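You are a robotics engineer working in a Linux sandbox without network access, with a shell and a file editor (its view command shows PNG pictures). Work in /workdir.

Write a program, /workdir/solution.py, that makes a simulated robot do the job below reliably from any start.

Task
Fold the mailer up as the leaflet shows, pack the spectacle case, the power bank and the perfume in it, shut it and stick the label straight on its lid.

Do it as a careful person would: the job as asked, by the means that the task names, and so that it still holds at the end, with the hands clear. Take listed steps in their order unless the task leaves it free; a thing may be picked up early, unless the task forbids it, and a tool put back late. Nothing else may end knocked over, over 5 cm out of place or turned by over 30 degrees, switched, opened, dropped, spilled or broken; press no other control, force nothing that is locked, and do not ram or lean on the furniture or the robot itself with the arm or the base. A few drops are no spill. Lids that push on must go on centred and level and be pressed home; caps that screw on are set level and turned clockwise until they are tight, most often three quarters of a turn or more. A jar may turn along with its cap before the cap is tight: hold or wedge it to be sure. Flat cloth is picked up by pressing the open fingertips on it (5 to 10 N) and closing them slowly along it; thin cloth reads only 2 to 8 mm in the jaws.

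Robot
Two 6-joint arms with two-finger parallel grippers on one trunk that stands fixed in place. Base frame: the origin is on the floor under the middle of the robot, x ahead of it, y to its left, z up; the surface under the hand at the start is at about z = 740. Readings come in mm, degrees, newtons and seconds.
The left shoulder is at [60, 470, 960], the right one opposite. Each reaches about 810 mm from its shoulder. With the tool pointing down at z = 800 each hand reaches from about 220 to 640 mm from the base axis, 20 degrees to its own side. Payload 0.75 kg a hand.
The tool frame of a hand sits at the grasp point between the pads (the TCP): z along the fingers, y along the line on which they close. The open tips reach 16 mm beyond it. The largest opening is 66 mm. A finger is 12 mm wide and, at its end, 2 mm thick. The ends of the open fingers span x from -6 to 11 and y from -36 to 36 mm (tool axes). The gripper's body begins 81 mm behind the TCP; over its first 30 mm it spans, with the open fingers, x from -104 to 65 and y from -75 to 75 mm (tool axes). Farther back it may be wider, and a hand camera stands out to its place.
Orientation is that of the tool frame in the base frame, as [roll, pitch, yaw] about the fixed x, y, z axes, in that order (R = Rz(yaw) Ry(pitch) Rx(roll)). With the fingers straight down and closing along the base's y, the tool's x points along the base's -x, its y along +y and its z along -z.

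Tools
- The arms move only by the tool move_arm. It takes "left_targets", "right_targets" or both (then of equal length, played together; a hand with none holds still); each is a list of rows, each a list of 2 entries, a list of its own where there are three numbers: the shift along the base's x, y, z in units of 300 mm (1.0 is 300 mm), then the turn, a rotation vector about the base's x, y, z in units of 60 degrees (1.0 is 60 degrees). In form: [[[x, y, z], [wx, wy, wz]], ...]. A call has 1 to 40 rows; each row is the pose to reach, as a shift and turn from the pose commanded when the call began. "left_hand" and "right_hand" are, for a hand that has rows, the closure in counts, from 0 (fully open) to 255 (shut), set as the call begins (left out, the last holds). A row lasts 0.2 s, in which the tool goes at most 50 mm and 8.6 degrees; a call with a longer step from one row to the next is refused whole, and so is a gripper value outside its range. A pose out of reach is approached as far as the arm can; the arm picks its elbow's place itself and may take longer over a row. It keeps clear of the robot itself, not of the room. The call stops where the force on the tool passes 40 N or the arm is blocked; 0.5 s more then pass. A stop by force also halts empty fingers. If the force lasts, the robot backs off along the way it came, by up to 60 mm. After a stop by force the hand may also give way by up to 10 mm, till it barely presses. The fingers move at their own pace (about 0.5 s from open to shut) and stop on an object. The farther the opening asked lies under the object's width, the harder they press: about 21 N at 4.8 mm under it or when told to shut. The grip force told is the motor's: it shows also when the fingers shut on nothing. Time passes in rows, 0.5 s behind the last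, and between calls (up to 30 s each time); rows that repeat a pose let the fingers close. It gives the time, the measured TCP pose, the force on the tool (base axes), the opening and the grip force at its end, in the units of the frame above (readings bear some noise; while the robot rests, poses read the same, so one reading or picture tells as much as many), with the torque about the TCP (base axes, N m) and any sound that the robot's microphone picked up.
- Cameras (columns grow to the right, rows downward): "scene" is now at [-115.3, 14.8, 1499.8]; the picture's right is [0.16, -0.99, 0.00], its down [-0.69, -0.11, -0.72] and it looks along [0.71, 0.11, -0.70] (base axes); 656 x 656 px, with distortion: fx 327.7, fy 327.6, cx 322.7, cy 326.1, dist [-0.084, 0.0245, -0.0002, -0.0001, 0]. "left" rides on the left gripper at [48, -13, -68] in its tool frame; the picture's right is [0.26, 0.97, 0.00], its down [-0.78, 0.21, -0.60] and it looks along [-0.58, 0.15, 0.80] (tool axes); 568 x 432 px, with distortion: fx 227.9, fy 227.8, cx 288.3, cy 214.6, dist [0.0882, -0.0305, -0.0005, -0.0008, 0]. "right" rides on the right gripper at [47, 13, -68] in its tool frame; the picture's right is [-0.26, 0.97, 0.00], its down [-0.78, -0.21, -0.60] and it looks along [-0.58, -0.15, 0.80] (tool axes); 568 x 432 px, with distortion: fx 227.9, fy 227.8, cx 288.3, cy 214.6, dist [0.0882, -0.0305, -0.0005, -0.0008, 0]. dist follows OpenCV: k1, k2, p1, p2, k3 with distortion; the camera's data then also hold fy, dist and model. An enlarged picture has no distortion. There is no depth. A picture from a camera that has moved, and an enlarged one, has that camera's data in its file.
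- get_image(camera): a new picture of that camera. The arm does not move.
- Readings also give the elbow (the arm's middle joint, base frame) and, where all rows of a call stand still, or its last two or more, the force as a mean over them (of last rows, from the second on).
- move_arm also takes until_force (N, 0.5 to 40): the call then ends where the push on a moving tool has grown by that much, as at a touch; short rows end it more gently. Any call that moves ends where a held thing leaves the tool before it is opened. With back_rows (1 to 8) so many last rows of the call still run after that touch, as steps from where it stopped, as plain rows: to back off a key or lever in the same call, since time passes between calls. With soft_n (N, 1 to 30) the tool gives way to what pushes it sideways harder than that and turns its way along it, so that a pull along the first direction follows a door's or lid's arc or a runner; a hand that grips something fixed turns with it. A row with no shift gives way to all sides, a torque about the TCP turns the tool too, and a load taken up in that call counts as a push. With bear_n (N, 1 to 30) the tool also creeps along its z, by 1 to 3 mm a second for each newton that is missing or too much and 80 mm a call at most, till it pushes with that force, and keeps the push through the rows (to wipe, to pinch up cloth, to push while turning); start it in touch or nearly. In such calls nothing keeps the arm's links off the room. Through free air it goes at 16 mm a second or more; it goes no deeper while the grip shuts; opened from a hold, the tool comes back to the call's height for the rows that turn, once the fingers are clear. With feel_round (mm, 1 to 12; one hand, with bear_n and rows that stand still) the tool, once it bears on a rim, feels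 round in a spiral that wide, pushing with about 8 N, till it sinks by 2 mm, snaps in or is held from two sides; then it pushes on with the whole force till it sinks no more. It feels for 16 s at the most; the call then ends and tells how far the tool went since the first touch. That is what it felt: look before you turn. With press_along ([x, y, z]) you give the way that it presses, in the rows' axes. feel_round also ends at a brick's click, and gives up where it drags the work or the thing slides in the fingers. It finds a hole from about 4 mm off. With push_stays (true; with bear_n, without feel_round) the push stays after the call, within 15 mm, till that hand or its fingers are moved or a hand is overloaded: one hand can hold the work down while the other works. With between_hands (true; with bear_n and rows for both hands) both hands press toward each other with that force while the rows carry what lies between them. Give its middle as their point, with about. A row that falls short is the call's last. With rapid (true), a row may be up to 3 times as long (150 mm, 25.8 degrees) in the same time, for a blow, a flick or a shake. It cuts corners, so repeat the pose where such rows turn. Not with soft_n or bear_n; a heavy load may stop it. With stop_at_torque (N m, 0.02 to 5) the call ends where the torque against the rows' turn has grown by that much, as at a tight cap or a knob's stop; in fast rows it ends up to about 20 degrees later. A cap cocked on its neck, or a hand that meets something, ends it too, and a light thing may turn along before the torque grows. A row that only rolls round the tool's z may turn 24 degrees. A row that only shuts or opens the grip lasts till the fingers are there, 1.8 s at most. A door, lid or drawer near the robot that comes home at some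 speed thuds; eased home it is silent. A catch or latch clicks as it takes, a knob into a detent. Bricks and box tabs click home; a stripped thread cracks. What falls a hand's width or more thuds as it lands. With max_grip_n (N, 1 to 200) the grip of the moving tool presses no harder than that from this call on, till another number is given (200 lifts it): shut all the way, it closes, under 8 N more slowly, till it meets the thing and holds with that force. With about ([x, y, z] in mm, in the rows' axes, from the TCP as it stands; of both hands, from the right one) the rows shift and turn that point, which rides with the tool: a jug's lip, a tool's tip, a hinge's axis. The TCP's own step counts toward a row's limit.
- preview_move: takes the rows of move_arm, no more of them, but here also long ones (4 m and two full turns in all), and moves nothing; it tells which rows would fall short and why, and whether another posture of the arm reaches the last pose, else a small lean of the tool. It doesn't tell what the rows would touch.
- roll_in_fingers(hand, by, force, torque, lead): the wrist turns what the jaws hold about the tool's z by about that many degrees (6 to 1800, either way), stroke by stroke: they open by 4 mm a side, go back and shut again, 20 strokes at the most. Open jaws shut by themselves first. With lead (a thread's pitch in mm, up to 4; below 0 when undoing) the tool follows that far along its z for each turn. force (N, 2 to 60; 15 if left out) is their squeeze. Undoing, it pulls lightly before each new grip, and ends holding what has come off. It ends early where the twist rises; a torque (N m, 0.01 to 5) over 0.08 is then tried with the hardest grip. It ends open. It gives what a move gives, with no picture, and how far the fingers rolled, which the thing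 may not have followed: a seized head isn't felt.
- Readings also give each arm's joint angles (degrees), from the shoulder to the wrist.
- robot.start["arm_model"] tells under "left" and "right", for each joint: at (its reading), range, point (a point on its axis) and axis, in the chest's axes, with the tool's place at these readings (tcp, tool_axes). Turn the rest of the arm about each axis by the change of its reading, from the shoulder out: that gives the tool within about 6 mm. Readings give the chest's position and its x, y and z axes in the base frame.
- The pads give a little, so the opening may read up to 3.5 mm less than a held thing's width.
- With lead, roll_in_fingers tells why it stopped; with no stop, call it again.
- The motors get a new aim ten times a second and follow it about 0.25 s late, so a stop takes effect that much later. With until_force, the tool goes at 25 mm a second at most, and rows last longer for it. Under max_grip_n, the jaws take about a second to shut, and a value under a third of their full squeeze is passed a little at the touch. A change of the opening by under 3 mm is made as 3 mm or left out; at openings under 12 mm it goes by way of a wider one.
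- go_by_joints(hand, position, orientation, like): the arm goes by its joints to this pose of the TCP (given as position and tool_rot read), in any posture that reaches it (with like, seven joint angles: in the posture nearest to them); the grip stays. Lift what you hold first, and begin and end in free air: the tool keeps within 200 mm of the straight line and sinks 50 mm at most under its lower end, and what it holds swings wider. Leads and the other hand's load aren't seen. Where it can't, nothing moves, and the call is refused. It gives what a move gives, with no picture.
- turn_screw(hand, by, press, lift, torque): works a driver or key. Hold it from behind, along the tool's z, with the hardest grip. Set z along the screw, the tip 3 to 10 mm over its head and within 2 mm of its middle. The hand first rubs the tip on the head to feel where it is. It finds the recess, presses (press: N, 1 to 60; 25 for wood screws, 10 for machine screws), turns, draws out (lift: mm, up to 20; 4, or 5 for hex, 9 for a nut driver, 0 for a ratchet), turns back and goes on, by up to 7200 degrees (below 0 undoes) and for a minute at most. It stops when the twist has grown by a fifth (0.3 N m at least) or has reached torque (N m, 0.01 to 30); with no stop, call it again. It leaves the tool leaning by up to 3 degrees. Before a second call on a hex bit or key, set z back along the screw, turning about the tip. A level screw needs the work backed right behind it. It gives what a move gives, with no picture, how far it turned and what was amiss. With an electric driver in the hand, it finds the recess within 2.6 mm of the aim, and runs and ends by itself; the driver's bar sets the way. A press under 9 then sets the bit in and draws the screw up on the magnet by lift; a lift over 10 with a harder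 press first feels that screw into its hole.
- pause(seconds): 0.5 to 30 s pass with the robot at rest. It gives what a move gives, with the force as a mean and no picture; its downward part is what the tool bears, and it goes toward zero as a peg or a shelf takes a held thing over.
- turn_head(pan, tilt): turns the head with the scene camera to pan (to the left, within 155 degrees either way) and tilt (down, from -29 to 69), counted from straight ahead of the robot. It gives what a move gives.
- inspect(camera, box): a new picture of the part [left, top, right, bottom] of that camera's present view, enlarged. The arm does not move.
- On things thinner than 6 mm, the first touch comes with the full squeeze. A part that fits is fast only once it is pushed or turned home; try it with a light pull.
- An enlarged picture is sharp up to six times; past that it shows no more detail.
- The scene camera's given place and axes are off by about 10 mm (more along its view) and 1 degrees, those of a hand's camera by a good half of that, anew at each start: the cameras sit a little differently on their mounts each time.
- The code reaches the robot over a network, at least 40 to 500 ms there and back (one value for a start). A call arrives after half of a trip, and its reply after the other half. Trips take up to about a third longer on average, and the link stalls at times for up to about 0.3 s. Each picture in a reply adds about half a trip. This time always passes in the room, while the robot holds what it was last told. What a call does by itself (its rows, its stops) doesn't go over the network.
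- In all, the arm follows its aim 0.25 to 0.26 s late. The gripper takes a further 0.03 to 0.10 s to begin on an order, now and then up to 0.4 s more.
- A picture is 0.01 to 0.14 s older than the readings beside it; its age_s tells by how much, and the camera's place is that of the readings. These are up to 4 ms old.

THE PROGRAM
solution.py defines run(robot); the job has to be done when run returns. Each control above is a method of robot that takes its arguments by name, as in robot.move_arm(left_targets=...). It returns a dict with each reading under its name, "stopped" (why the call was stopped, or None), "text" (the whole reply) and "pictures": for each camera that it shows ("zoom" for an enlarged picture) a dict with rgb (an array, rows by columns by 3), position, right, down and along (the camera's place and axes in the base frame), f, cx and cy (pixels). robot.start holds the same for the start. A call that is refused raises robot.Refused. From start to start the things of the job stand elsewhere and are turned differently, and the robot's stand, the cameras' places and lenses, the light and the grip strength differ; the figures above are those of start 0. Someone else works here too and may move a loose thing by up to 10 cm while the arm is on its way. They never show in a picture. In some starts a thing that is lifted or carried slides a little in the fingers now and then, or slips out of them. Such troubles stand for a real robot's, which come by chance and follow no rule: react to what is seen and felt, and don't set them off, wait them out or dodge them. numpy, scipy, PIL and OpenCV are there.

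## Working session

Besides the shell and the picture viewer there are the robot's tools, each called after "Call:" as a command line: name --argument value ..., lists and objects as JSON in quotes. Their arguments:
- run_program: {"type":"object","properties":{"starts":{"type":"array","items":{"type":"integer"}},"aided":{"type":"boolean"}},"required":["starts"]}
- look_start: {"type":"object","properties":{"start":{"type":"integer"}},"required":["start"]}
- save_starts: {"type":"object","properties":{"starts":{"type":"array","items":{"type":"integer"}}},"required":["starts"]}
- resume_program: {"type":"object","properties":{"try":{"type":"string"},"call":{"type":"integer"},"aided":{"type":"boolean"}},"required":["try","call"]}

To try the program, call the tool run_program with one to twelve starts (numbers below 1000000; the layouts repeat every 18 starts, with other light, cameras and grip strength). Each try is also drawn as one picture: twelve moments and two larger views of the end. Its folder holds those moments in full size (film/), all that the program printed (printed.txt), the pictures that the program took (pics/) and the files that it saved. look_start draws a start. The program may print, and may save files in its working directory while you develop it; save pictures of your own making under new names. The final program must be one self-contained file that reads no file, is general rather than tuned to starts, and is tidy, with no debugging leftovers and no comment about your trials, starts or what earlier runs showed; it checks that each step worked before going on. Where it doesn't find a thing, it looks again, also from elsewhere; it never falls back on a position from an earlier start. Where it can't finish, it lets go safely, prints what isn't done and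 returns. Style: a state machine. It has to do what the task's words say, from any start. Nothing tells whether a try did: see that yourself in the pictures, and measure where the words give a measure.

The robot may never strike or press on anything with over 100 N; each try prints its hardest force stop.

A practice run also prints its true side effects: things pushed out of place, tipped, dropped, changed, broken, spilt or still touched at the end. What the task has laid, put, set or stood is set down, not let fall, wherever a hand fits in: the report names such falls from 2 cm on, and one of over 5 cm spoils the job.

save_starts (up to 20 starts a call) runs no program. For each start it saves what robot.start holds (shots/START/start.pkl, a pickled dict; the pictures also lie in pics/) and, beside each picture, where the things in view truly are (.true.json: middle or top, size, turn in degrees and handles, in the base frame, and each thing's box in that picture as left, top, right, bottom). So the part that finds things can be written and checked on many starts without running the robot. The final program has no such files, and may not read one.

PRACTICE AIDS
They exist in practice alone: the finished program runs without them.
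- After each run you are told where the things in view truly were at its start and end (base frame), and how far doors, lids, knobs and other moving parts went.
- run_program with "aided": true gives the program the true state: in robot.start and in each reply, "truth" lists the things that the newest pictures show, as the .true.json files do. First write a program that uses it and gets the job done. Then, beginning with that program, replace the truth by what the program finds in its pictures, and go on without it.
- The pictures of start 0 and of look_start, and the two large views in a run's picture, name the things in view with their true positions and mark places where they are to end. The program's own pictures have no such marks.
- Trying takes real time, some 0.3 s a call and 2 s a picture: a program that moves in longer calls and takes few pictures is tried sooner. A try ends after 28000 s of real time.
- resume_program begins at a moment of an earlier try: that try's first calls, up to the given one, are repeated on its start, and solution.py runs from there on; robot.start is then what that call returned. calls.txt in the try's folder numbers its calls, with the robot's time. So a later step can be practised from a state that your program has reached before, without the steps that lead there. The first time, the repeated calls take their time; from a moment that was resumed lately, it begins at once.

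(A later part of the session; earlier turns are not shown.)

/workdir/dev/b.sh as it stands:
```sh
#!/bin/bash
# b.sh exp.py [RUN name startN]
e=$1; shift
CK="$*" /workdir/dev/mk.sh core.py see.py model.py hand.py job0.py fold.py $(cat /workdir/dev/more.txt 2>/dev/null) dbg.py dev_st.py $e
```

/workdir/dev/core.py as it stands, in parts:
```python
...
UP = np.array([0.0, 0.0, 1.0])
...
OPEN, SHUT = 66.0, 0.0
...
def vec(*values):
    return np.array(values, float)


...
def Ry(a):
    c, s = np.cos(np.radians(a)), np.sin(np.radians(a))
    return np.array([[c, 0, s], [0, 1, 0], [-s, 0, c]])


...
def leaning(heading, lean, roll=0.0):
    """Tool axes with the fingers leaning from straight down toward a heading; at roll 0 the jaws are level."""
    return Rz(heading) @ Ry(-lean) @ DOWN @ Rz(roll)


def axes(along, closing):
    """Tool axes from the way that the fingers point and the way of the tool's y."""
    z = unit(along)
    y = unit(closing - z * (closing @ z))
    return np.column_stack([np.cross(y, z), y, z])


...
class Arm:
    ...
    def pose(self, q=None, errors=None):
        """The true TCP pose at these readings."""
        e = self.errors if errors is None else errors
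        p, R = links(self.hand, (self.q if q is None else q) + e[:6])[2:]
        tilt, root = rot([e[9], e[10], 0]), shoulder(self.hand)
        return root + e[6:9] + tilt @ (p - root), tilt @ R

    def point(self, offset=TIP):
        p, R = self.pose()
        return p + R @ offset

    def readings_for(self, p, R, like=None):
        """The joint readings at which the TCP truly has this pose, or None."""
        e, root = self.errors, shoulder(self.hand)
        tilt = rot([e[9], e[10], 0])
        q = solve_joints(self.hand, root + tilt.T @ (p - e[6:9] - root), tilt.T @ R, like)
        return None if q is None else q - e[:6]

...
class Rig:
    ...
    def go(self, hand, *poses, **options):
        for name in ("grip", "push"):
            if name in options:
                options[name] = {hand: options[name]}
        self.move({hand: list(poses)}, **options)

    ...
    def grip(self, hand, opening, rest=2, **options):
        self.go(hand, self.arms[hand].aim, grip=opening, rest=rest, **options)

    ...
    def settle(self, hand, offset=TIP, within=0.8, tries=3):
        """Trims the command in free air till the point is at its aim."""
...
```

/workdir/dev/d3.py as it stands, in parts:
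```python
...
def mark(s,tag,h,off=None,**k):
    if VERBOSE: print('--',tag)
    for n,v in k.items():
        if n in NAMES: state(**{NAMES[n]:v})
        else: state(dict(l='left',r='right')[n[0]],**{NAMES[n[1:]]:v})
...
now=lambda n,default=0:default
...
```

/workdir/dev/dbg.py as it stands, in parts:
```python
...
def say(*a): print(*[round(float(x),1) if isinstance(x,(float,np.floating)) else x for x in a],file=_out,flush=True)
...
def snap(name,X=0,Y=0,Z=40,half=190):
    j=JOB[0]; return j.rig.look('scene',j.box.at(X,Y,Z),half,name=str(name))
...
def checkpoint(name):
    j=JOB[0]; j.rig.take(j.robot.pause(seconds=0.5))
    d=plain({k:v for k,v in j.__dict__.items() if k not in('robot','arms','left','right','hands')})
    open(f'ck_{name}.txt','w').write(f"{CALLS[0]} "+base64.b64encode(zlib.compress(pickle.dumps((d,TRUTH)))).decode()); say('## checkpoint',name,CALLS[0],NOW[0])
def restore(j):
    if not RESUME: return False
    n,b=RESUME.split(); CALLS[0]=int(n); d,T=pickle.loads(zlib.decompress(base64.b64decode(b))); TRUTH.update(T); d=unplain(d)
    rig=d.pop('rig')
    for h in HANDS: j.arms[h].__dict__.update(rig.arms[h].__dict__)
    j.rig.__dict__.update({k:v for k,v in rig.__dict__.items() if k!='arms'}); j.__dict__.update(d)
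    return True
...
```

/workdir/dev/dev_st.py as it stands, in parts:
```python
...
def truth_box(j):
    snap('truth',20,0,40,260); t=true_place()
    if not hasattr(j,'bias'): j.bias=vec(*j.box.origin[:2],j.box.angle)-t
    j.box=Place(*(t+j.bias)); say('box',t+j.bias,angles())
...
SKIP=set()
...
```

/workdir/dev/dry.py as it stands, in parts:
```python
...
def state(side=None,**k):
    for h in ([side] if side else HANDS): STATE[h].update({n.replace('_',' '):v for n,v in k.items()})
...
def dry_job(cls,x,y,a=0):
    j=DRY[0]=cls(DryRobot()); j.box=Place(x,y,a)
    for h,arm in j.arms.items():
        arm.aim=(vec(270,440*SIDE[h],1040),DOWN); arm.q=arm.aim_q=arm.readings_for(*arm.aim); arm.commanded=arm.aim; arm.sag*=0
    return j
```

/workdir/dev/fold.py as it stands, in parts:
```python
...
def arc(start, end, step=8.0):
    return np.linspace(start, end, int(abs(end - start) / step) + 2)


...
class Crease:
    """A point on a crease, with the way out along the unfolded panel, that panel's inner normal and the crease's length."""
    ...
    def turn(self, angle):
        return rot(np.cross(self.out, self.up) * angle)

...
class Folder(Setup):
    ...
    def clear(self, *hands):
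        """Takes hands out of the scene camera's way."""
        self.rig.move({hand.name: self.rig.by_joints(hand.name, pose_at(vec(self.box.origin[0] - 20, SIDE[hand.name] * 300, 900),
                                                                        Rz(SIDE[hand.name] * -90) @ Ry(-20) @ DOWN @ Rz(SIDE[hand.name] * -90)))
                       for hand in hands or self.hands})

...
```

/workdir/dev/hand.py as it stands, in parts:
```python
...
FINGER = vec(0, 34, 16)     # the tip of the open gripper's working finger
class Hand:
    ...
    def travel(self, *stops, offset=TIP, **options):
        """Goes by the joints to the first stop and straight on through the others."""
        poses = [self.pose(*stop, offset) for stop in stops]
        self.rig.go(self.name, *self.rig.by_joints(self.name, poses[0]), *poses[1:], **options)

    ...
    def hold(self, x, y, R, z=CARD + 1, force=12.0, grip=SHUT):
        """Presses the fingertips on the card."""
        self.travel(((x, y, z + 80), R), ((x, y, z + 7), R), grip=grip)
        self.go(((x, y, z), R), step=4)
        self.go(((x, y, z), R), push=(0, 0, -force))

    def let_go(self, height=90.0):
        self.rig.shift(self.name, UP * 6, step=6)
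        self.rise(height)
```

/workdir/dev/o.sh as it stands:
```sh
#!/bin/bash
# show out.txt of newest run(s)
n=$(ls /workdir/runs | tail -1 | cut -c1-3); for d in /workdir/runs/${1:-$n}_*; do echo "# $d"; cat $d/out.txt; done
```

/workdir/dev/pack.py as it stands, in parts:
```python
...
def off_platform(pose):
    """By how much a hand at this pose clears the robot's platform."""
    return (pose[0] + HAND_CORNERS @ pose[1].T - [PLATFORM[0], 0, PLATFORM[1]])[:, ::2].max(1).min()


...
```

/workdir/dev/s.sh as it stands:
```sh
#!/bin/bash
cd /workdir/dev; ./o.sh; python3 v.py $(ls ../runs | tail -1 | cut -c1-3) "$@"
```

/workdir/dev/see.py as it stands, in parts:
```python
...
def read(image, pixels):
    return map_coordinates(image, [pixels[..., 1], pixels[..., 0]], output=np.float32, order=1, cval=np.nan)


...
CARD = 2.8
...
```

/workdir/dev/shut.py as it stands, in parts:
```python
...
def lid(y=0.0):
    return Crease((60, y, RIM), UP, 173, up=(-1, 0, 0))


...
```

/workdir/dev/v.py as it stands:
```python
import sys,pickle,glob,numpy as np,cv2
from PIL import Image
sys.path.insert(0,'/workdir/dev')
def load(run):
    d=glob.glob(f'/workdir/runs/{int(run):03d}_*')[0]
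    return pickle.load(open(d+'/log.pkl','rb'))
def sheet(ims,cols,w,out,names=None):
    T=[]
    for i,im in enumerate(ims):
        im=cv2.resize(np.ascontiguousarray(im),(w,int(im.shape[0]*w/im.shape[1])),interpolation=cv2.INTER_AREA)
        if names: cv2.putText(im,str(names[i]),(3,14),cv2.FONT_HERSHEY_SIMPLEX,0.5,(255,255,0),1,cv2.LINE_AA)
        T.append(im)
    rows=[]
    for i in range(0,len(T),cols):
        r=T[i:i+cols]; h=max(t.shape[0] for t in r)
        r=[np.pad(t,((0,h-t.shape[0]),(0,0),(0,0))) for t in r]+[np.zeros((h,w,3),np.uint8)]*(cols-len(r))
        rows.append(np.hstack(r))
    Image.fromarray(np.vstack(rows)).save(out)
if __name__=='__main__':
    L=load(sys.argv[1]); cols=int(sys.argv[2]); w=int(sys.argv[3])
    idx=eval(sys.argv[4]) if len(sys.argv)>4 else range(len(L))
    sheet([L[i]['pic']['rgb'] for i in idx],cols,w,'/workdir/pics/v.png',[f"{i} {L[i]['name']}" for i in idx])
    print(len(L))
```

```bash
cd /workdir/dev; cat t23.py; cat > t24.py <<'E'
import sys
exec(''.join(open(f).read() for f in ['core.py','see.py','model.py','hand.py','job0.py','fold.py']+open('more.txt').read().split()+['dry.py']))
for bx in (380,410):
  j=dry_job(Shutter,bx,0,0); h=j.left
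  for fwd,down in ((1,0.66),(1,1.0),(0.7,0.66),(0.7,1.0),(0.4,0.66),(0.4,1.0)):
    for side in (1,-1):
        R=axes(vec(fwd,-1,-down),side*vec(1,fwd,0)); F=FINGER*[1,side,1]
        out=[]
        for la,o,a in ((5,44,-24),(15,11,38),(48,-4,39)):
            p=lid(86.5+o).point(la,72,-a); P=h.pose(p,R,F); q=h.arm.readings_for(*P); out.append((q,round(off_platform(P))))
        print(bx,fwd,down,side,*out)
E
python3 t24.py
```

```text
exec(''.join(open(f).read() for f in ['core.py','see.py','model.py','hand.py','job0.py','fold.py','goods.py','pack.py','shut.py','dry.py']))
j=dry_job(Shutter,380,15,0); h=j.left; a=h.arm
for side in (1,-1):
  for sl in (0,0.3,0.6,1.0,1.5):
    Q=[]; q=None; plat=[]
    for t in arc(0,108,9):
        c=tuck(5-t/5,15); R=c.turn(t+min(6,t/3))@axes(vec(0,-sl,0)-c.out,c.up*side); P=h.pose(c.point(t,33),R)
        q=a.readings_for(*P,q); Q.append(q); plat.append(off_platform(P))
    Q=np.array(Q); print(side,sl,Q[0],Q[-1],'minq5',np.abs(Q[:,4]).min().round(),'step',np.abs(np.diff(Q,axis=0)).max().round(),'plat',round(min(plat)))
380 1 0.66 1 (array([  44.,   21.,  126.,  178.,   32., -179.]), 105) (array([  58.,   21.,  131., -161.,   38.,  170.]), 48) (array([  63.,   29.,  130., -156.,   45.,  171.]), 11)
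380 1 0.66 -1 (array([ 44.,  21., 126., 178.,  32.,   1.]), 105) (array([  58.,   21.,  131., -161.,   38.,  -10.]), 33) (array([  63.,   29.,  130., -156.,   45.,   -9.]), 9)
380 1 1.0 1 (array([  44.,   18.,  121.,  176.,   13., -177.]), 112) (array([  57.,   17.,  126., -150.,   20.,  159.]), 60) (array([  62.,   24.,  126., -149.,   28.,  162.]), 29)
380 1 1.0 -1 (array([ 44.,  18., 121., 176.,  13.,   3.]), 104) (array([  57.,   17.,  126., -150.,   20.,  -21.]), 31) (array([  62.,   24.,  126., -149.,   28.,  -18.]), 7)
380 0.7 0.66 1 (array([  38.,   19.,  125.,  147.,   29., -159.]), 113) (array([  52.,   18.,  131.,  174.,   31., -177.]), 55) (array([  57.,   26.,  131., -177.,   39.,  179.]), 16)
380 0.7 0.66 -1 (array([ 38.,  19., 125., 147.,  29.,  21.]), 113) (array([ 52.,  18., 131., 174.,  31.,   3.]), 50) (array([  57.,   26.,  131., -177.,   39.,   -1.]), 16)
380 0.7 1.0 1 (array([  39.,   17.,  119.,  113.,   13., -124.]), 117) (array([  52.,   15.,  126.,  168.,   12., -170.]), 60) (array([  57.,   22.,  127., -176.,   19.,  177.]), 36)
380 0.7 1.0 -1 (array([ 39.,  17., 119., 113.,  13.,  56.]), 117) (array([ 52.,  15., 126., 168.,  12.,  10.]), 50) (array([  57.,   22.,  127., -176.,   19.,   -3.]), 25)
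380 0.4 0.66 1 (array([  31.,   20.,  121.,  111.,   33., -136.]), 127) (array([  44.,   17.,  129.,  136.,   31., -154.]), 61) (array([  49.,   24.,  131.,  151.,   36., -166.]), 29)
380 0.4 0.66 -1 (array([ 31.,  20., 121., 111.,  33.,  44.]), 127) (array([ 44.,  17., 129., 136.,  31.,  26.]), 61) (array([ 49.,  24., 131., 151.,  36.,  14.]), 29)
380 0.4 1.0 1 (array([  34.,   18.,  115.,   77.,   25., -101.]), 130) (array([  45.,   15.,  123.,  100.,   17., -117.]), 66) (array([  50.,   21.,  125.,  132.,   18., -145.]), 42)
380 0.4 1.0 -1 (array([ 34.,  18., 115.,  77.,  25.,  79.]), 130) (array([ 45.,  15., 123., 100.,  17.,  63.]), 66) (array([ 50.,  21., 125., 132.,  18.,  35.]), 42)
410 1 0.66 1 (array([  40.,   23.,  121.,  171.,   29., -174.]), 105) (array([  53.,   23.,  127., -167.,   35.,  173.]), 64) (array([  58.,   30.,  127., -162.,   42.,  172.]), 40)
410 1 0.66 -1 (array([ 40.,  23., 121., 171.,  29.,   6.]), 105) (array([  53.,   23.,  127., -167.,   35.,   -7.]), 63) (array([  58.,   30.,  127., -162.,   42.,   -8.]), 39)
410 1 1.0 1 (array([  41.,   20.,  116.,  162.,   12., -165.]), 142) (array([  53.,   19.,  122., -158.,   17.,  163.]), 69) (array([  58.,   26.,  123., -155.,   25.,  164.]), 45)
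410 1 1.0 -1 (array([ 41.,  20., 116., 162.,  12.,  15.]), 134) (array([  53.,   19.,  122., -158.,   17.,  -17.]), 61) (array([  58.,   26.,  123., -155.,   25.,  -16.]), 37)
410 0.7 0.66 1 (array([  35.,   22.,  119.,  139.,   28., -152.]), 120) (array([  47.,   21.,  127.,  166.,   30., -172.]), 70) (array([  52.,   28.,  128.,  176.,   37., -178.]), 46)
410 0.7 0.66 -1 (array([ 35.,  22., 119., 139.,  28.,  28.]), 120) (array([ 47.,  21., 127., 166.,  30.,   8.]), 70) (array([ 52.,  28., 128., 176.,  37.,   2.]), 46)
410 0.7 1.0 1 (array([  36.,   20.,  113.,  100.,   15., -112.]), 147) (array([  48.,   18.,  121.,  150.,   11., -155.]), 78) (array([  53.,   24.,  123.,  174.,   17., -175.]), 50)
410 0.7 1.0 -1 (array([ 36.,  20., 113., 100.,  15.,  68.]), 147) (array([ 48.,  18., 121., 150.,  11.,  25.]), 78) (array([ 53.,  24., 123., 174.,  17.,   5.]), 50)
410 0.4 0.66 1 (array([  29.,   23.,  115.,  104.,   34., -130.]), 157) (array([  40.,   20.,  124.,  128.,   30., -147.]), 84) (array([  45.,   26.,  126.,  143.,   34., -161.]), 59)
410 0.4 0.66 -1 (array([ 29.,  23., 115., 104.,  34.,  50.]), 157) (array([ 40.,  20., 124., 128.,  30.,  33.]), 84) (array([ 45.,  26., 126., 143.,  34.,  19.]), 59)
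410 0.4 1.0 1 (array([ 31.,  21., 109.,  72.,  28., -97.]), 160) (array([  42.,   18.,  118.,   91.,   19., -109.]), 87) (array([  47.,   23.,  121.,  119.,   18., -135.]), 63)
410 0.4 1.0 -1 (array([ 31.,  21., 109.,  72.,  28.,  83.]), 160) (array([ 42.,  18., 118.,  91.,  19.,  71.]), 87) (array([ 47.,  23., 121., 119.,  18.,  45.]), 63)
```

```bash
cd /workdir/dev; cp shut.py shut_v1.py; cat > shut.py <<'E'


# ---------------------------------------------------------------- shutting

RIM = 64.4      # the height of the lid's crease


def lid(y=0.0):
    return Crease((60, y, RIM), UP, 173, up=(-1, 0, 0))


def tuck(lid_angle, y=0.0):
    return Crease(lid(y).point(lid_angle, 116.5), lid().turn(lid_angle) @ UP, 164, up=lid().turn(lid_angle) @ lid().up)


def wing(lid_angle):
    return Crease(lid(86.5).point(lid_angle, 62), (0, 1, 0), 105, up=lid().turn(lid_angle) @ lid().up)


class Shutter(Packer):
    """Folds the lid's flaps and shuts it."""

    def fold_wing(self, hand, holder, rest):
        """Leads a wing round with the front finger and squeezes it against the lid."""
        crease, R = wing(rest), axes(vec(0, -1, -0.25), vec(-1, 0, 0))
        holder.hold(-12, 20, Ry(-21) @ axes(-UP, vec(0, -1, 0)), z=CARD + 50, force=8)
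        self.mark('held', holder)
        start = crease.point(-35, 46)
        hand.travel((start + vec(0, 70, 30), R), (start, R), offset=FINGER, grip=OPEN)
        self.mark('behind', hand, FINGER)
        for angles in (arc(-20, 45, 14), arc(55, 90, 14), arc(100, 135, 14)):
            hand.go(*[(crease.point(t, 39, 2), R) for t in angles], offset=FINGER, step=12)
            self.mark('led', hand, FINGER)
        pinch = crease.point(180, 33, 1.4)
        hand.go((pinch, R), grip=SHUT, rest=3, step=8)
        self.mark('squeezed', hand)
        hand.go((pinch, R), grip=OPEN, rest=1)
        hand.go((pinch + vec(0, 90, 15), R), step=20)
        holder.let_go(150)
        self.mark('wing', hand)

    def tuck_grip(self, lid_angle, angle, out=0.0):
        crease = tuck(lid_angle, 64 + out)
        return crease.point(angle, 17), crease.turn(angle) @ axes(vec(0, -1, 0), crease.up)

    def tuck_in(self, hand, presser, rest):
        """Pinches the tuck from the side, turns it down behind the front wall, and presses the lid home."""
        hand.travel(self.tuck_grip(rest, 0, 90), self.tuck_grip(rest, 0), grip=50)
        hand.settle()
        self.rig.grip(hand.name, SHUT)
        self.mark('pinched', hand)
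        for way in (((rest, 0), (rest + 3, 30), (rest + 6, 60)), ((rest + 9, 85), (20, 112)), ((32, 116), (44, 117), (54, 117)),
                    ((61, 116),), ((68, 113),)):
            hand.go(*[self.tuck_grip(*angles) for angles in way], step=14, rest=1)
            self.mark('tucking', hand)
        R = leaning(-70, 15)

        def on_lid(angle, above=0.0):
            return lid(10).point(angle, 98, CARD / 2) + UP * above, R

        presser.travel(on_lid(68, 60), on_lid(68, 8), grip=SHUT)
        presser.go(on_lid(69), step=4, push=-2 * UP)
        hand.go(self.tuck_grip(68, 113), grip=16, rest=1)
        hand.go(self.tuck_grip(68, 113, 80), step=20)
        self.mark('left', presser)
        for angle, force in ((78, 3), (86, 4), (90, 5), (91, 12)):
            presser.go(on_lid(angle), step=5, push=-force * UP, rest=1)
            self.mark('down', presser)
        presser.let_go(130)
        self.mark('shut', presser)
E
cat > e30.py <<'E'
def dry(*a,**k):
    if 'state' in globals(): state(*a,**k)
@guarded
def run(robot):
    j=JOB[0]=Shutter(robot); rig=j.rig; L,R=j.hands; restore(j); j.stage=getattr(j,'stage2',0); SKIP.clear()
    def ck(n): j.stage+=1; j.stage2=j.stage; checkpoint(n)
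    if j.stage==0: j.fold_wing(L,R,4); dry('left',wing=90); j.clear(R); j.fold_wing(R,L,now('lid',4)); dry('right',wing=90); j.clear(); truth_box(j); ck('l')
    if j.stage==1: j.tuck_in(L,R,now('lid',4)); j.clear(); snap('shut',0,0,60,150); say(angles()); ck('n')
E
python3 d3.py e30.py 380,15,0 "state(back=89,front=90,lid=3,front_ear=90,back_ear=90,outer=90,top=90,inner=90)" v
```

```text
hold:691 r n=32 [-12. -20.  60.] [  64.   44.   73.  -23.   56. -105.] 
hold:692 r n=2 [-12. -20.  53.] [  64.   44.   73.  -23.   55. -104.] 
hold:693 r n=3 [-12. -20.  53.] [  64.   44.   73.  -23.   55. -104.] 
-- held
fold_wing:1321 l n=23 [116. 124. 128.] [16. 43. 94. 92. 69. 45.] 
-- behind
fold_wing:1324 l n=6 [ 64. 115. 124.] [ 19.  38. 107.  97.  68.  36.] 
-- led
fold_wing:1324 l n=4 [ 51.  89. 124.] [ 23.  38. 107. 101.  65.  36.] 
-- led
fold_wing:1324 l n=4 [ 61.  60. 124.] [ 26.  40. 102. 102.  63.  39.] l.wing/rail=2
-- led
fold_wing:1327 l n=2 [ 54.  54. 126.] [ 27.  39. 103. 103.  62.  38.] l.wing/rail=-5
-- squeezed
fold_wing:1329 l n=1 [ 54.  54. 126.] [ 27.  39. 103. 103.  62.  38.] l.wing/rail=-5
fold_wing:1330 l n=5 [ 54. 144. 141.] [ 15.  33. 111.  94.  70.  37.] 
let_go:696 r n=3 [-12. -20.  59.] [  64.   44.   73.  -23.   56. -105.] 
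let_go:697 r n=2 [-12. -20. 135.] [  64.   38.   68.  -21.   66. -109.] 
-- wing
clear:863 r n=30 [ -20. -315.  160.] [ 18.   0. 122.  24.  54.   5.] r.tuck/rail=0
hold:691 l n=47 [-12.  20.  60.] [  62.   39.   82.  -24.   51. -104.] l.lid/block=-18 l.tuck/block=-16 l.wing/rail=-16
hold:692 l n=2 [-12.  20.  53.] [  62.   40.   82.  -24.   51. -104.] 
hold:693 l n=3 [-12.  20.  53.] [  62.   40.   82.  -24.   51. -104.] 
-- held
fold_wing:1321 r n=20 [ 116. -124.  128.] [19. 44. 91. 94. 67. 46.] 
-- behind
fold_wing:1324 r n=6 [  64. -115.  124.] [ 23.  39. 104. 100.  65.  38.] 
-- led
fold_wing:1324 r n=4 [ 51. -89. 124.] [ 27.  39. 104. 103.  63.  37.] 
-- led
fold_wing:1324 r n=4 [ 61. -60. 124.] [ 29.  41.  98. 104.  60.  40.] r.wing/rail=2
-- led
fold_wing:1327 r n=2 [ 54. -54. 126.] [ 31.  41.  99. 105.  60.  40.] r.wing/rail=-5
-- squeezed
fold_wing:1329 r n=1 [ 54. -54. 126.] [ 31.  41.  99. 105.  60.  40.] r.wing/rail=-5
fold_wing:1330 r n=5 [  54. -143.  141.] [ 19.  34. 109.  97.  67.  38.] 
let_go:696 l n=3 [-12.  20.  59.] [  62.   39.   82.  -24.   51. -104.] 
let_go:697 l n=2 [-12.  20. 135.] [  62.   32.   78.  -21.   61. -109.] 
-- wing
clear:863 l n=30 [-20. 285. 160.] [ 18.   0. 122.  24.  54.   5.] l.tuck/rail=-0
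tuck_in:1340 l n=24 [ 51.  64. 198.] [ 25.  35. 106. 110.  74.  32.] 
tuck_in:1342 l n=1 [ 51.  64. 198.] [ 25.  35. 106. 110.  74.  32.] 
-- pinched
tuck_in:1346 l n=11 [ 24.  64. 185.] [ 27.  34. 112. 113.  75. -39.] 
-- tucking
tuck_in:1346 l n=10 [  8.  64. 162.] [  28.   37.  115.  115.   77. -106.] 
-- tucking
tuck_in:1346 l n=7 [-37.  64. 116.] [  32.   42.  121.  121.   81. -156.] 
-- tucking
tuck_in:1346 l n=1 [-43.  64. 104.] [  32.   44.  121.  121.   82. -164.]  ROOM=11
-- tucking
tuck_in:1346 l n=1 [-48.  64.  91.] [  33.   46.  121.  122.   83. -170.]  ROOM=5
-- tucking
tuck_in:1353 r n=16 [-30. -10. 110.] [ 57.  36.  76.   4.  54. -15.] 
tuck_in:1354 r n=3 [-31. -10. 101.] [ 57.  36.  77.   4.  52. -15.] 
tuck_in:1355 l n=1 [-48.  64.  91.] [  33.   46.  121.  122.   83. -170.]  ROOM=5Traceback (most recent call last):
  File "/workdir/dev/d3.py", line 15, in <module>
    exec(src); Folder.mark=mark; run(None); print('rows',DRY[0].robot.rows,'calls',DRY[0].robot.calls)
                                 ~~~^^^^^^
  File "<string>", line 8, in run
  File "<string>", line 1356, in tuck_in
  File "<string>", line 674, in go
  File "<string>", line 1410, in dry_move
  File "<string>", line 285, in move
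  File "<string>", line 1407, in dry_rows
  File "<string>", line 277, in rows_for
  File "<string>", line 189, in row_after
Trouble: the left hand does not reach
```

```bash
cd /workdir/dev; cat > t24.py <<'E'
import sys
exec(''.join(open(f).read() for f in ['core.py','see.py','model.py','hand.py','job0.py','fold.py']+open('more.txt').read().split()+['dry.py']))
for bx,by,ba in ((380,15,0),(380,-40,0),(420,15,0),(380,15,10),(380,15,-10)):
  j=dry_job(Shutter,bx,by,ba); h=j.left
  for sl in (0,0.2,0.35):
        out=[]; q=None
        for la,t,o in ((4,0,90),(4,0,0),(10,60,0),(20,112,0),(44,117,0),(68,113,0),(68,113,80)):
            c=tuck(la,64+o); P=h.pose(c.point(t,17),c.turn(t)@axes(vec(0,-1,0)+sl*c.out,c.up)); q=h.arm.readings_for(*P,q); out.append(q[3:])
        print(bx,by,ba,sl,*out)
E
python3 t24.py
```

```text
380 15 0 0 [101.  83.  30.] [110.  74.  32.] [113.  75. -39.] [ 115.   77. -106.] [ 119.   80. -143.] [ 122.   83. -170.] [ 109.   88. -175.]
380 15 0 0.2 [107.  94.  25.] [117.  86.  27.] [104.  84. -34.] [100.  73. -95.] [ 109.   68. -134.] [ 119.   69. -165.] [ 108.   75. -169.]
380 15 0 0.35 [110. 101.  23.] [121.  94.  25.] [ 99.  91. -31.] [ 90.  73. -86.] [ 100.   62. -125.] [ 116.   59. -159.] [ 105.   65. -163.]
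380 -40 0 0 [107.  78.  31.] [115.  69.  34.] [118.  70. -37.] [ 120.   72. -104.] [ 125.   75. -141.] [ 129.   78. -167.] [ 118.   85. -172.]
380 -40 0 0.2 [113.  89.  26.] [122.  81.  29.] [108.  79. -31.] [104.  68. -92.] [ 114.   63. -131.] [ 125.   64. -162.] [ 116.   71. -166.]
380 -40 0 0.35 [117.  97.  24.] [126.  88.  26.] [103.  86. -27.] [ 93.  68. -82.] [ 103.   57. -121.] [ 120.   54. -156.] [ 113.   61. -161.]
420 15 0 0 [99. 82. 36.] [107.  74.  38.] [110.  75. -34.] [ 112.   76. -101.] [ 115.   78. -138.] [ 118.   81. -165.] [ 107.   86. -168.]
420 15 0 0.2 [106.  93.  31.] [115.  85.  33.] [102.  84. -28.] [ 97.  74. -89.] [ 104.   68. -128.] [ 114.   68. -159.] [ 104.   74. -163.]
420 15 0 0.35 [110. 100.  29.] [119.  92.  30.] [ 98.  91. -24.] [ 87.  75. -81.] [  95.   63. -120.] [ 109.   59. -153.] [ 100.   65. -157.]
380 15 10 0 [113.  79.  20.] [123.  71.  23.] [127.  72. -48.] [ 130.   75. -115.] [ 136.   79. -151.] [ 140.   85. -176.] [127.  92. 176.]
380 15 10 0.2 [117.  92.  14.] [128.  84.  18.] [115.  80. -43.] [ 114.   68. -103.] [ 126.   65. -142.] [ 138.   69. -172.] [ 128.   76. -178.]
380 15 10 0.35 [119. 101.  12.] [131.  93.  15.] [108.  86. -39.] [102.  66. -94.] [ 117.   56. -133.] [ 136.   57. -167.] [ 127.   65. -173.]
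380 15 -10 0 [92. 88. 40.] [100.  80.  41.] [102.  80. -30.] [103.  81. -97.] [ 105.   82. -135.] [ 107.   84. -162.] [  95.   88. -164.]
380 15 -10 0.2 [99. 97. 36.] [108.  89.  37.] [ 95.  90. -25.] [ 90.  80. -87.] [  95.   74. -126.] [ 103.   72. -157.] [  92.   77. -159.]
380 15 -10 0.35 [104. 103.  34.] [113.  96.  35.] [ 92.  97. -21.] [ 81.  81. -80.] [  87.   69. -118.] [  98.   64. -151.] [  88.   69. -154.]
```

```bash
cd /workdir/dev; python3 - <<'E'
s=open('shut.py').read()
s=s.replace("""        crease = tuck(lid_angle, 64 + out)
        return crease.point(angle, 17), crease.turn(angle) @ axes(vec(0, -1, 0), crease.up)""","""        crease = tuck(lid_angle, 64)
        R = crease.turn(angle) @ axes(0.25 * crease.out - vec(0, 1, 0), crease.up)
        return crease.point(angle, 20) - R[:, 2] * out, R""")
s=s.replace("""        holder.hold(-12, 20, Ry(-21) @ axes(-UP, vec(0, -1, 0)), z=CARD + 50, force=8)""","""        upright = Ry(-21) @ axes(-UP, vec(0, -1, 0))
        holder.travel(((-50, 190, 135), upright), ((-35, 60, 135), upright), grip=SHUT)
        holder.hold(-12, 20, upright, z=CARD + 50, force=8)""")
s=s.replace("""        holder.let_go(150)
""","""        holder.let_go(130)
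        holder.go(((-50, 190, 135), upright))
""")
open('shut.py','w').write(s)
E
python3 d3.py e30.py 380,15,0 "state(back=89,front=90,lid=3,front_ear=90,back_ear=90,outer=90,top=90,inner=90)" | tail -30
```

```text
fold_wing:1326 l n=4 [ 61.  60. 124.] [ 26.  40. 102. 102.  63.  39.] l.wing/rail=2
fold_wing:1326 r n=4 [ 61. -60. 124.] [ 29.  41.  98. 104.  60.  40.] r.wing/rail=2
tuck_in:1350 l n=1 [-48.  64.  88.] [  34.   37.  124.  118.   66. -164.]  ROOM=11
tuck_in:1363 r n=3 [-38. -10.  73.] [ 58.  38.  79.   4.  48. -14.] r.wing/rail=-2
clear:863 r n=34 [ -20. -315.  160.] [ 18.   0. 122.  24.  54.   5.] r.tuck/rail=3
None
rows 420 calls 52
```

```bash
cd /workdir/dev
./b.sh e30.py 054 k start5
```

```text
resume 054_start5 call 424
```

Call:
resume_program --try "054_start5" --call 424 --aided true

```text
start 5: the program ran to its end; ended at 711 s after 62 calls; force stops 0; side effects: lp box flap is still touched; lp box left dust is still touched; picture: runs/055_start5/film.png
truly, at the start (base frame, mm): mailer middle [298.0, 5.0, 741.0], turned -68.0 degrees; spectacle case middle [339.0, 521.0, 753.0], turned 92.0 degrees; mailer inside top [302.0, 6.0, 743.0], turned -68.0 degrees; power bank middle [429.0, 335.0, 750.0], turned 102.0 degrees; perfume middle [271.0, 335.0, 753.0], turned -89.0 degrees; label middle [349.0, -355.0, 815.0], turned -51.0 degrees; mailer right outer wall middle [346.0, -116.0, 741.0], turned to -0.0 degrees (shut 90.0, open 0.0); mailer back wall middle [383.0, 38.0, 741.0], turned to -0.0 degrees (shut 90.0, open 0.0); mailer right back ear middle [426.0, -75.0, 741.0], turned to 0.0 degrees (shut 90.0, open 0.0); mailer right wall top middle [359.0, -148.0, 741.0], turned to 0.0 degrees (shut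 90.0, open 0.0); mailer front wall middle [214.0, -28.0, 741.0], turned to 0.0 degrees (shut 90.0, open 0.0); mailer right front ear middle [260.0, -141.0, 741.0], turned to -0.0 degrees (shut 90.0, open 0.0); mailer right inner wall middle [372.0, -180.0, 741.0], turned to 0.0 degrees (shut 90.0, open 0.0); mailer right lid wing middle [506.0, -31.0, 741.0], turned to 0.0 degrees (shut 90.0, open 0.0); mailer lid middle [465.0, 71.0, 741.0], turned to -0.0 degrees (shut 90.0, open 0.0); mailer left back ear middle [336.0, 151.0, 741.0], turned to 0.0 degrees (shut 90.0, open 0.0)
truly, at the end (base frame, mm): mailer middle [395.0, 131.0, 759.0], turned -71.0 degrees; spectacle case middle [384.0, 147.0, 790.0], turned 97.0 degrees; mailer inside top [398.0, 132.0, 762.0], turned -71.0 degrees; power bank middle [399.0, 108.0, 770.0], turned 10.0 degrees; perfume middle [412.0, 67.0, 773.0], turned -171.0 degrees; label middle [338.0, -380.0, 815.0], turned -48.0 degrees; mailer left lid wing middle [346.0, 226.0, 866.0], turned to -33.2 degrees (shut 90.0, open 0.0); mailer left wall top middle [347.0, 215.0, 821.0], turned to 93.5 degrees (shut 90.0, open 0.0); mailer tuck flap middle [321.0, 105.0, 840.0], turned to 94.3 degrees (shut 90.0, open 0.0); mailer left inner wall middle [356.0, 214.0, 791.0], turned to 85.8 degrees (shut 90.0, open 0.0); mailer left outer wall middle [354.0, 221.0, 791.0], turned to 89.6 degrees (shut 90.0, open 0.0); mailer lid middle [378.0, 124.0, 852.0], turned to 56.2 degrees (shut 90.0, open 0.0); mailer front wall middle [333.0, 109.0, 772.0], turned to 89.5 degrees (shut 90.0, open 0.0); label feeder middle [376.0, -347.0, 777.0], turned -48.0 degrees; mailer back wall middle [439.0, 146.0, 807.0], turned to 91.2 degrees (shut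 90.0, open 0.0); mailer right wall top middle [409.0, 35.0, 819.0], turned to 93.9 degrees (shut 90.0, open 0.0)
truly, parts that move: mailer right outer wall turns from 90 (shut) to 0 (open) degrees: -0 at the start, -0 to 89.6 on the way, 89.6 at the end; mailer back wall turns from 90 (shut) to 0 (open) degrees: -0 at the start, -0 to 91.2 on the way, 91.2 at the end; mailer right back ear turns from 90 (shut) to 0 (open) degrees: 0 at the start, 0 to 0 on the way, 0 at the end; mailer right wall top turns from 90 (shut) to 0 (open) degrees: 0 at the start, 0 to 93.9 on the way, 93.9 at the end; mailer front wall turns from 90 (shut) to 0 (open) degrees: 0 at the start, 0 to 89.5 on the way, 89.5 at the end; mailer right front ear turns from 90 (shut) to 0 (open) degrees: -0 at the start, -0 to -0 on the way, -0 at the end; mailer right inner wall turns from 90 (shut) to 0 (open) degrees: 0 at the start, 0 to 99 on the way, 98.8 at the end; mailer right lid wing turns from 90 (shut) to 0 (open) degrees: 0 at the start, 0 to 52.5 on the way, 18.7 at the end
```

```bash
cd /workdir/dev; ./s.sh 6 300 | sed 's/[a-z]*=-\?[0-9]*? //g'
```

```text
# /workdir/runs/055_start5
held r [-10.7  13.   56.4] F [ 1.9 -4.  16.9] g 0.0 bw=89 fw=89 liw=98 low=90 lwt=82 lid=4 riw=99 row=90 rwt=80 [376.   8.  -2.] t 0
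behind l [ 80.2 122.6 132.8] F [-3.4  1.   1.5] g 65.6 bw=89 fw=89 liw=98 llw=6 low=90 lwt=82 lid=4 riw=99 row=90 rwt=80 [376.   8.  -2.] t 0
led l [ 36.9 123.2 124.6] F [ 6.   1.1 -4.8] g 65.5 bw=91 fw=89 liw=98 llw=21 low=90 lwt=82 lid=10 riw=99 row=90 rwt=80 [376.   8.  -2.] t 0
led l [ 33.  101.6 126.8] F [0.9 6.3 0.6] g 65.1 bw=91 fw=89 liw=98 llw=25 low=90 lwt=82 lid=18 riw=99 row=90 rwt=80 [376.   8.  -2.] t 0
led l [ 43.8  74.4 128.1] F [-0.3  6.1  3. ] g 65.3 bw=91 fw=89 liw=98 llw=27 low=90 lwt=82 lid=18 riw=99 row=90 rwt=80 [376.   5.  -2.] t 0
squeezed l [ 61.2  60.6 125.2] F [ 5.7 -1.5 -3.5] g 0.0 bw=91 fw=89 liw=98 llw=19 low=90 lwt=82 lid=12 riw=99 row=90 rwt=80 [376.   5.  -2.] t 0
wing l [ 52.3 143.4 143.3] F [ 2.6 -0.9 -2.6] g 66.0 liw=97 llw=11 low=90 lwt=82 lid=8 riw=99 row=90 rwt=80 [371.   6.   2.] t 0
held l [-20.8   8.3  63.4] F [-5.7  2.9 20.9] g 0.0 bw=89 fw=89 lfe=90 liw=86 llw=36 low=90 lwt=94 lid=29 rwt=80 [ 369. -127.   12.] t 0
behind r [ 73.3 119.6 129.3] F [-3.6  1.1  1.4] g 66.0 bw=89 lfe=90 liw=86 llw=14 low=90 lwt=94 lid=10 riw=99 rwt=80 [ 404. -108.   31.] t 0
led r [ 44.8 126.  125.8] F [15.5 -1.  -0.9] g 66.0 lfe=90 liw=86 llw=17 low=90 lwt=94 lid=12 riw=99 rlw=3 rwt=80 [ 390. -102.   26.] t 0
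led r [ 32.1 101.5 124.2] F [-1.2  8.8  6. ] g 66.0 lfe=90 liw=86 llw=58 low=90 lwt=94 lid=10 riw=99 rlw=16 row=90 rwt=80 [392. -72.  22.] t 0
led r [ 54.2  82.2 124. ] F [0.7 9.  4.6] g 66.0 liw=86 llw=57 low=90 lwt=94 lid=10 riw=99 rlw=28 row=90 rwt=80 [405. -67.  30.] t 0
squeezed r [ 97.4  92.5 127. ] F [ 9.7 13.2 -0.3] g 23.0 liw=86 llw=60 low=90 lwt=94 lid=5 riw=99 rlw=29 row=90 rwt=80 [396. -68.  26.] t 0
wing r [ 40.3 127.3 146.2] F [  5.5 -10.2  -1.3] g 66.0 bw=89 fw=90 lfe=90 liw=86 llw=24 low=90 lwt=94 lid=-2 rlw=24 rwt=80 [344. 103.  34.] t 19
box [365.2 127.   23.7] bw=89 fw=90 lfe=90 liw=86 llw=25 low=90 lwt=94 rwt=80?
## checkpoint l 474 691.8
pinched l [ 61.6  63.9 200.8] F [ 1.2 -0.4 -0.8] g 2.0 bw=89 lfe=90 liw=86 llw=11 low=90 lwt=94 rlw=24 [363. 122.  22.] t 0
tucking l [ 27.7  64.  187.8] F [ 0.5 -1.   0.6] g 2.2 bw=91 fw=90 lfe=90 liw=86 llw=-18 low=90 lwt=94 lid=18 tf=41 [387. 133.  22.] t 1
tucking l [  1.2  65.3 159.7] F [ 1.2 -0.2  0.3] g 2.0 bw=91 fw=90 lfe=90 liw=86 llw=-33 low=90 lwt=94 lid=29 rlw=19 tf=92 [392. 133.  20.] t 6
tucking l [-39.7  65.6 111.6] F [ 0.8 -0.6  2.2] g 2.4 bw=91 fw=90 liw=86 llw=-33 low=90 lwt=94 lid=56 rwt=94 tf=94 [395. 131.  19.] t 17
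TROUBLE the left hand does not reach
real 188 robot 711.0 calls 486
19
```

View /workdir/pics/v.png

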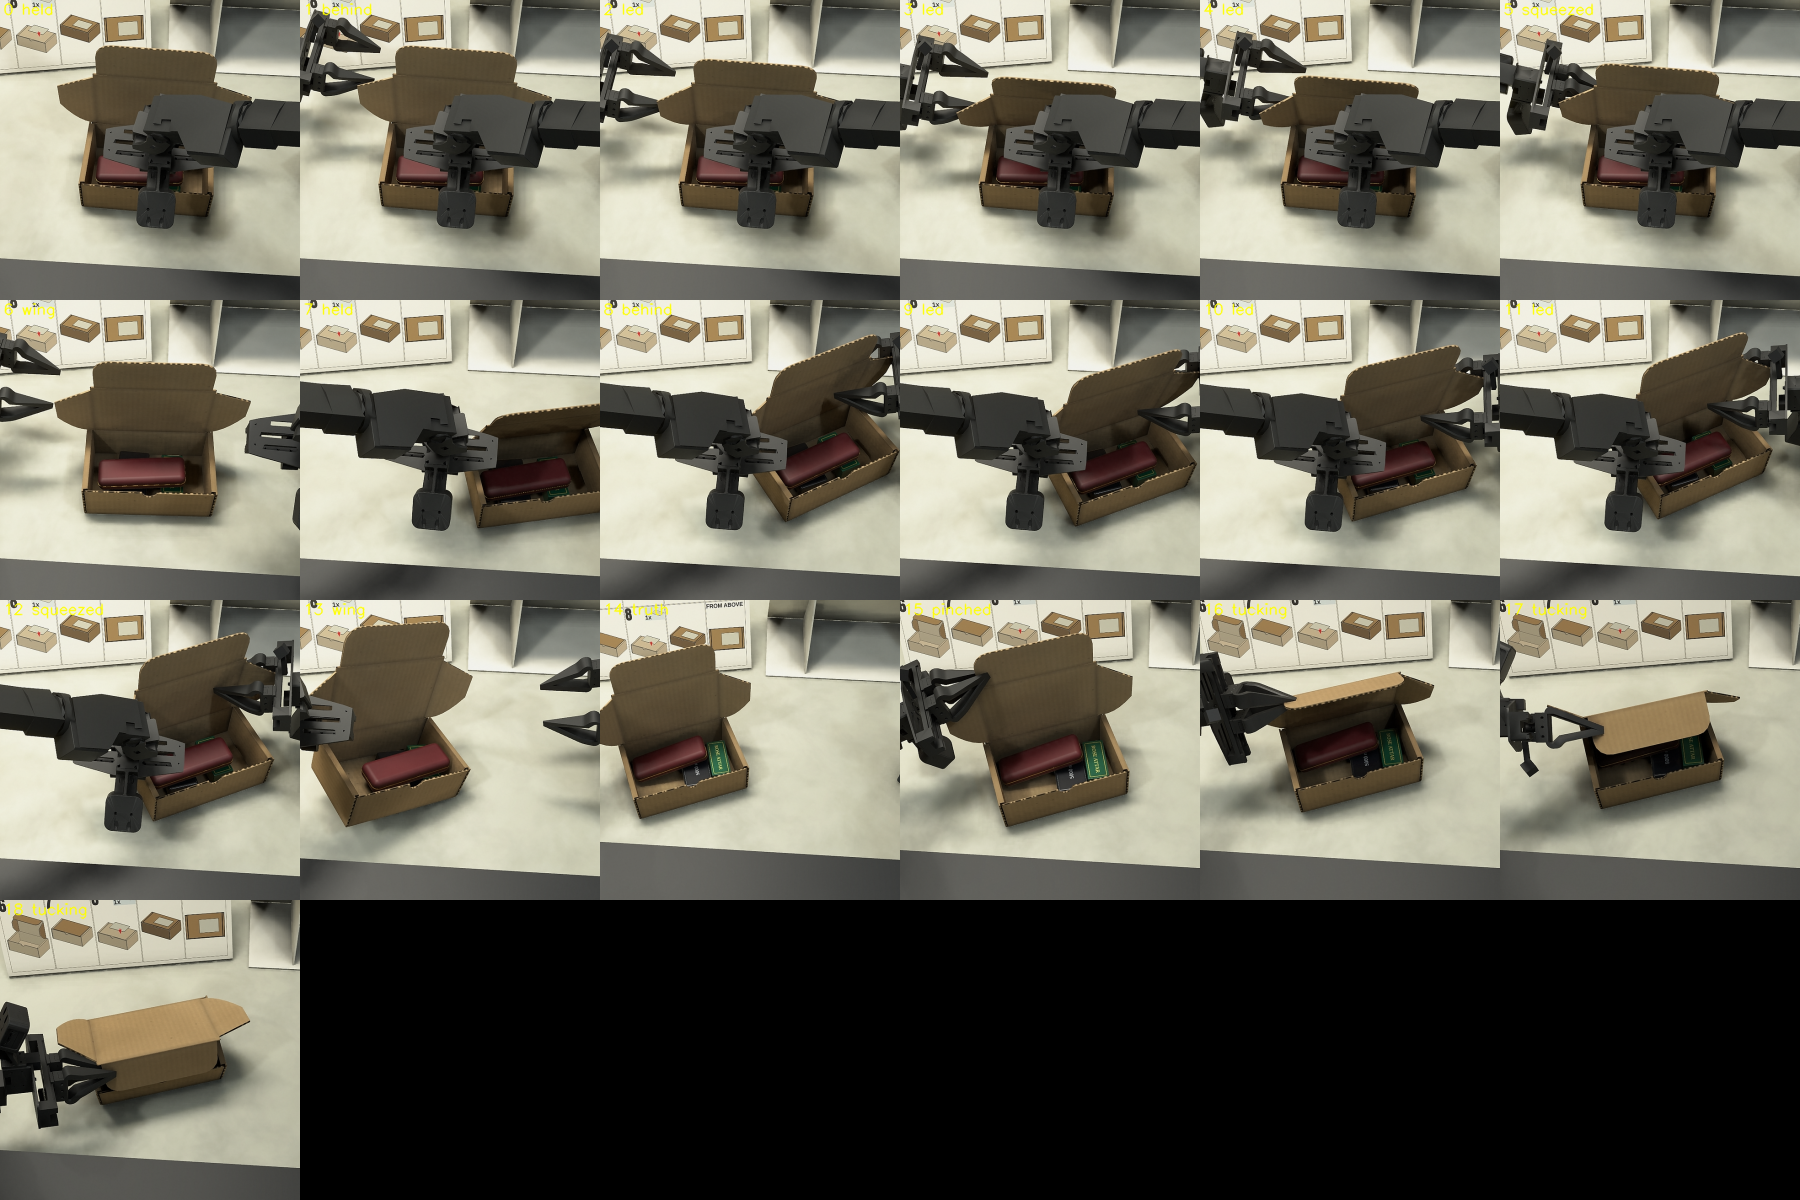

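```bash
cd /workdir/dev; python3 - <<'E'
from v import *
L=load(55)
ims=[L[i]['pic']['rgb'] for i in (1,2,3,4,5)]
h,w=ims[0].shape[:2]; print(h,w)
sheet([im[int(h*.05):int(h*.65),:int(w*.6)] for im in ims]+[L[18]['pic']['rgb'][int(h*.2):int(h*.8),:int(w*.6)]],3,600,'/workdir/pics/v.png')
E
```

```text
656 656
```

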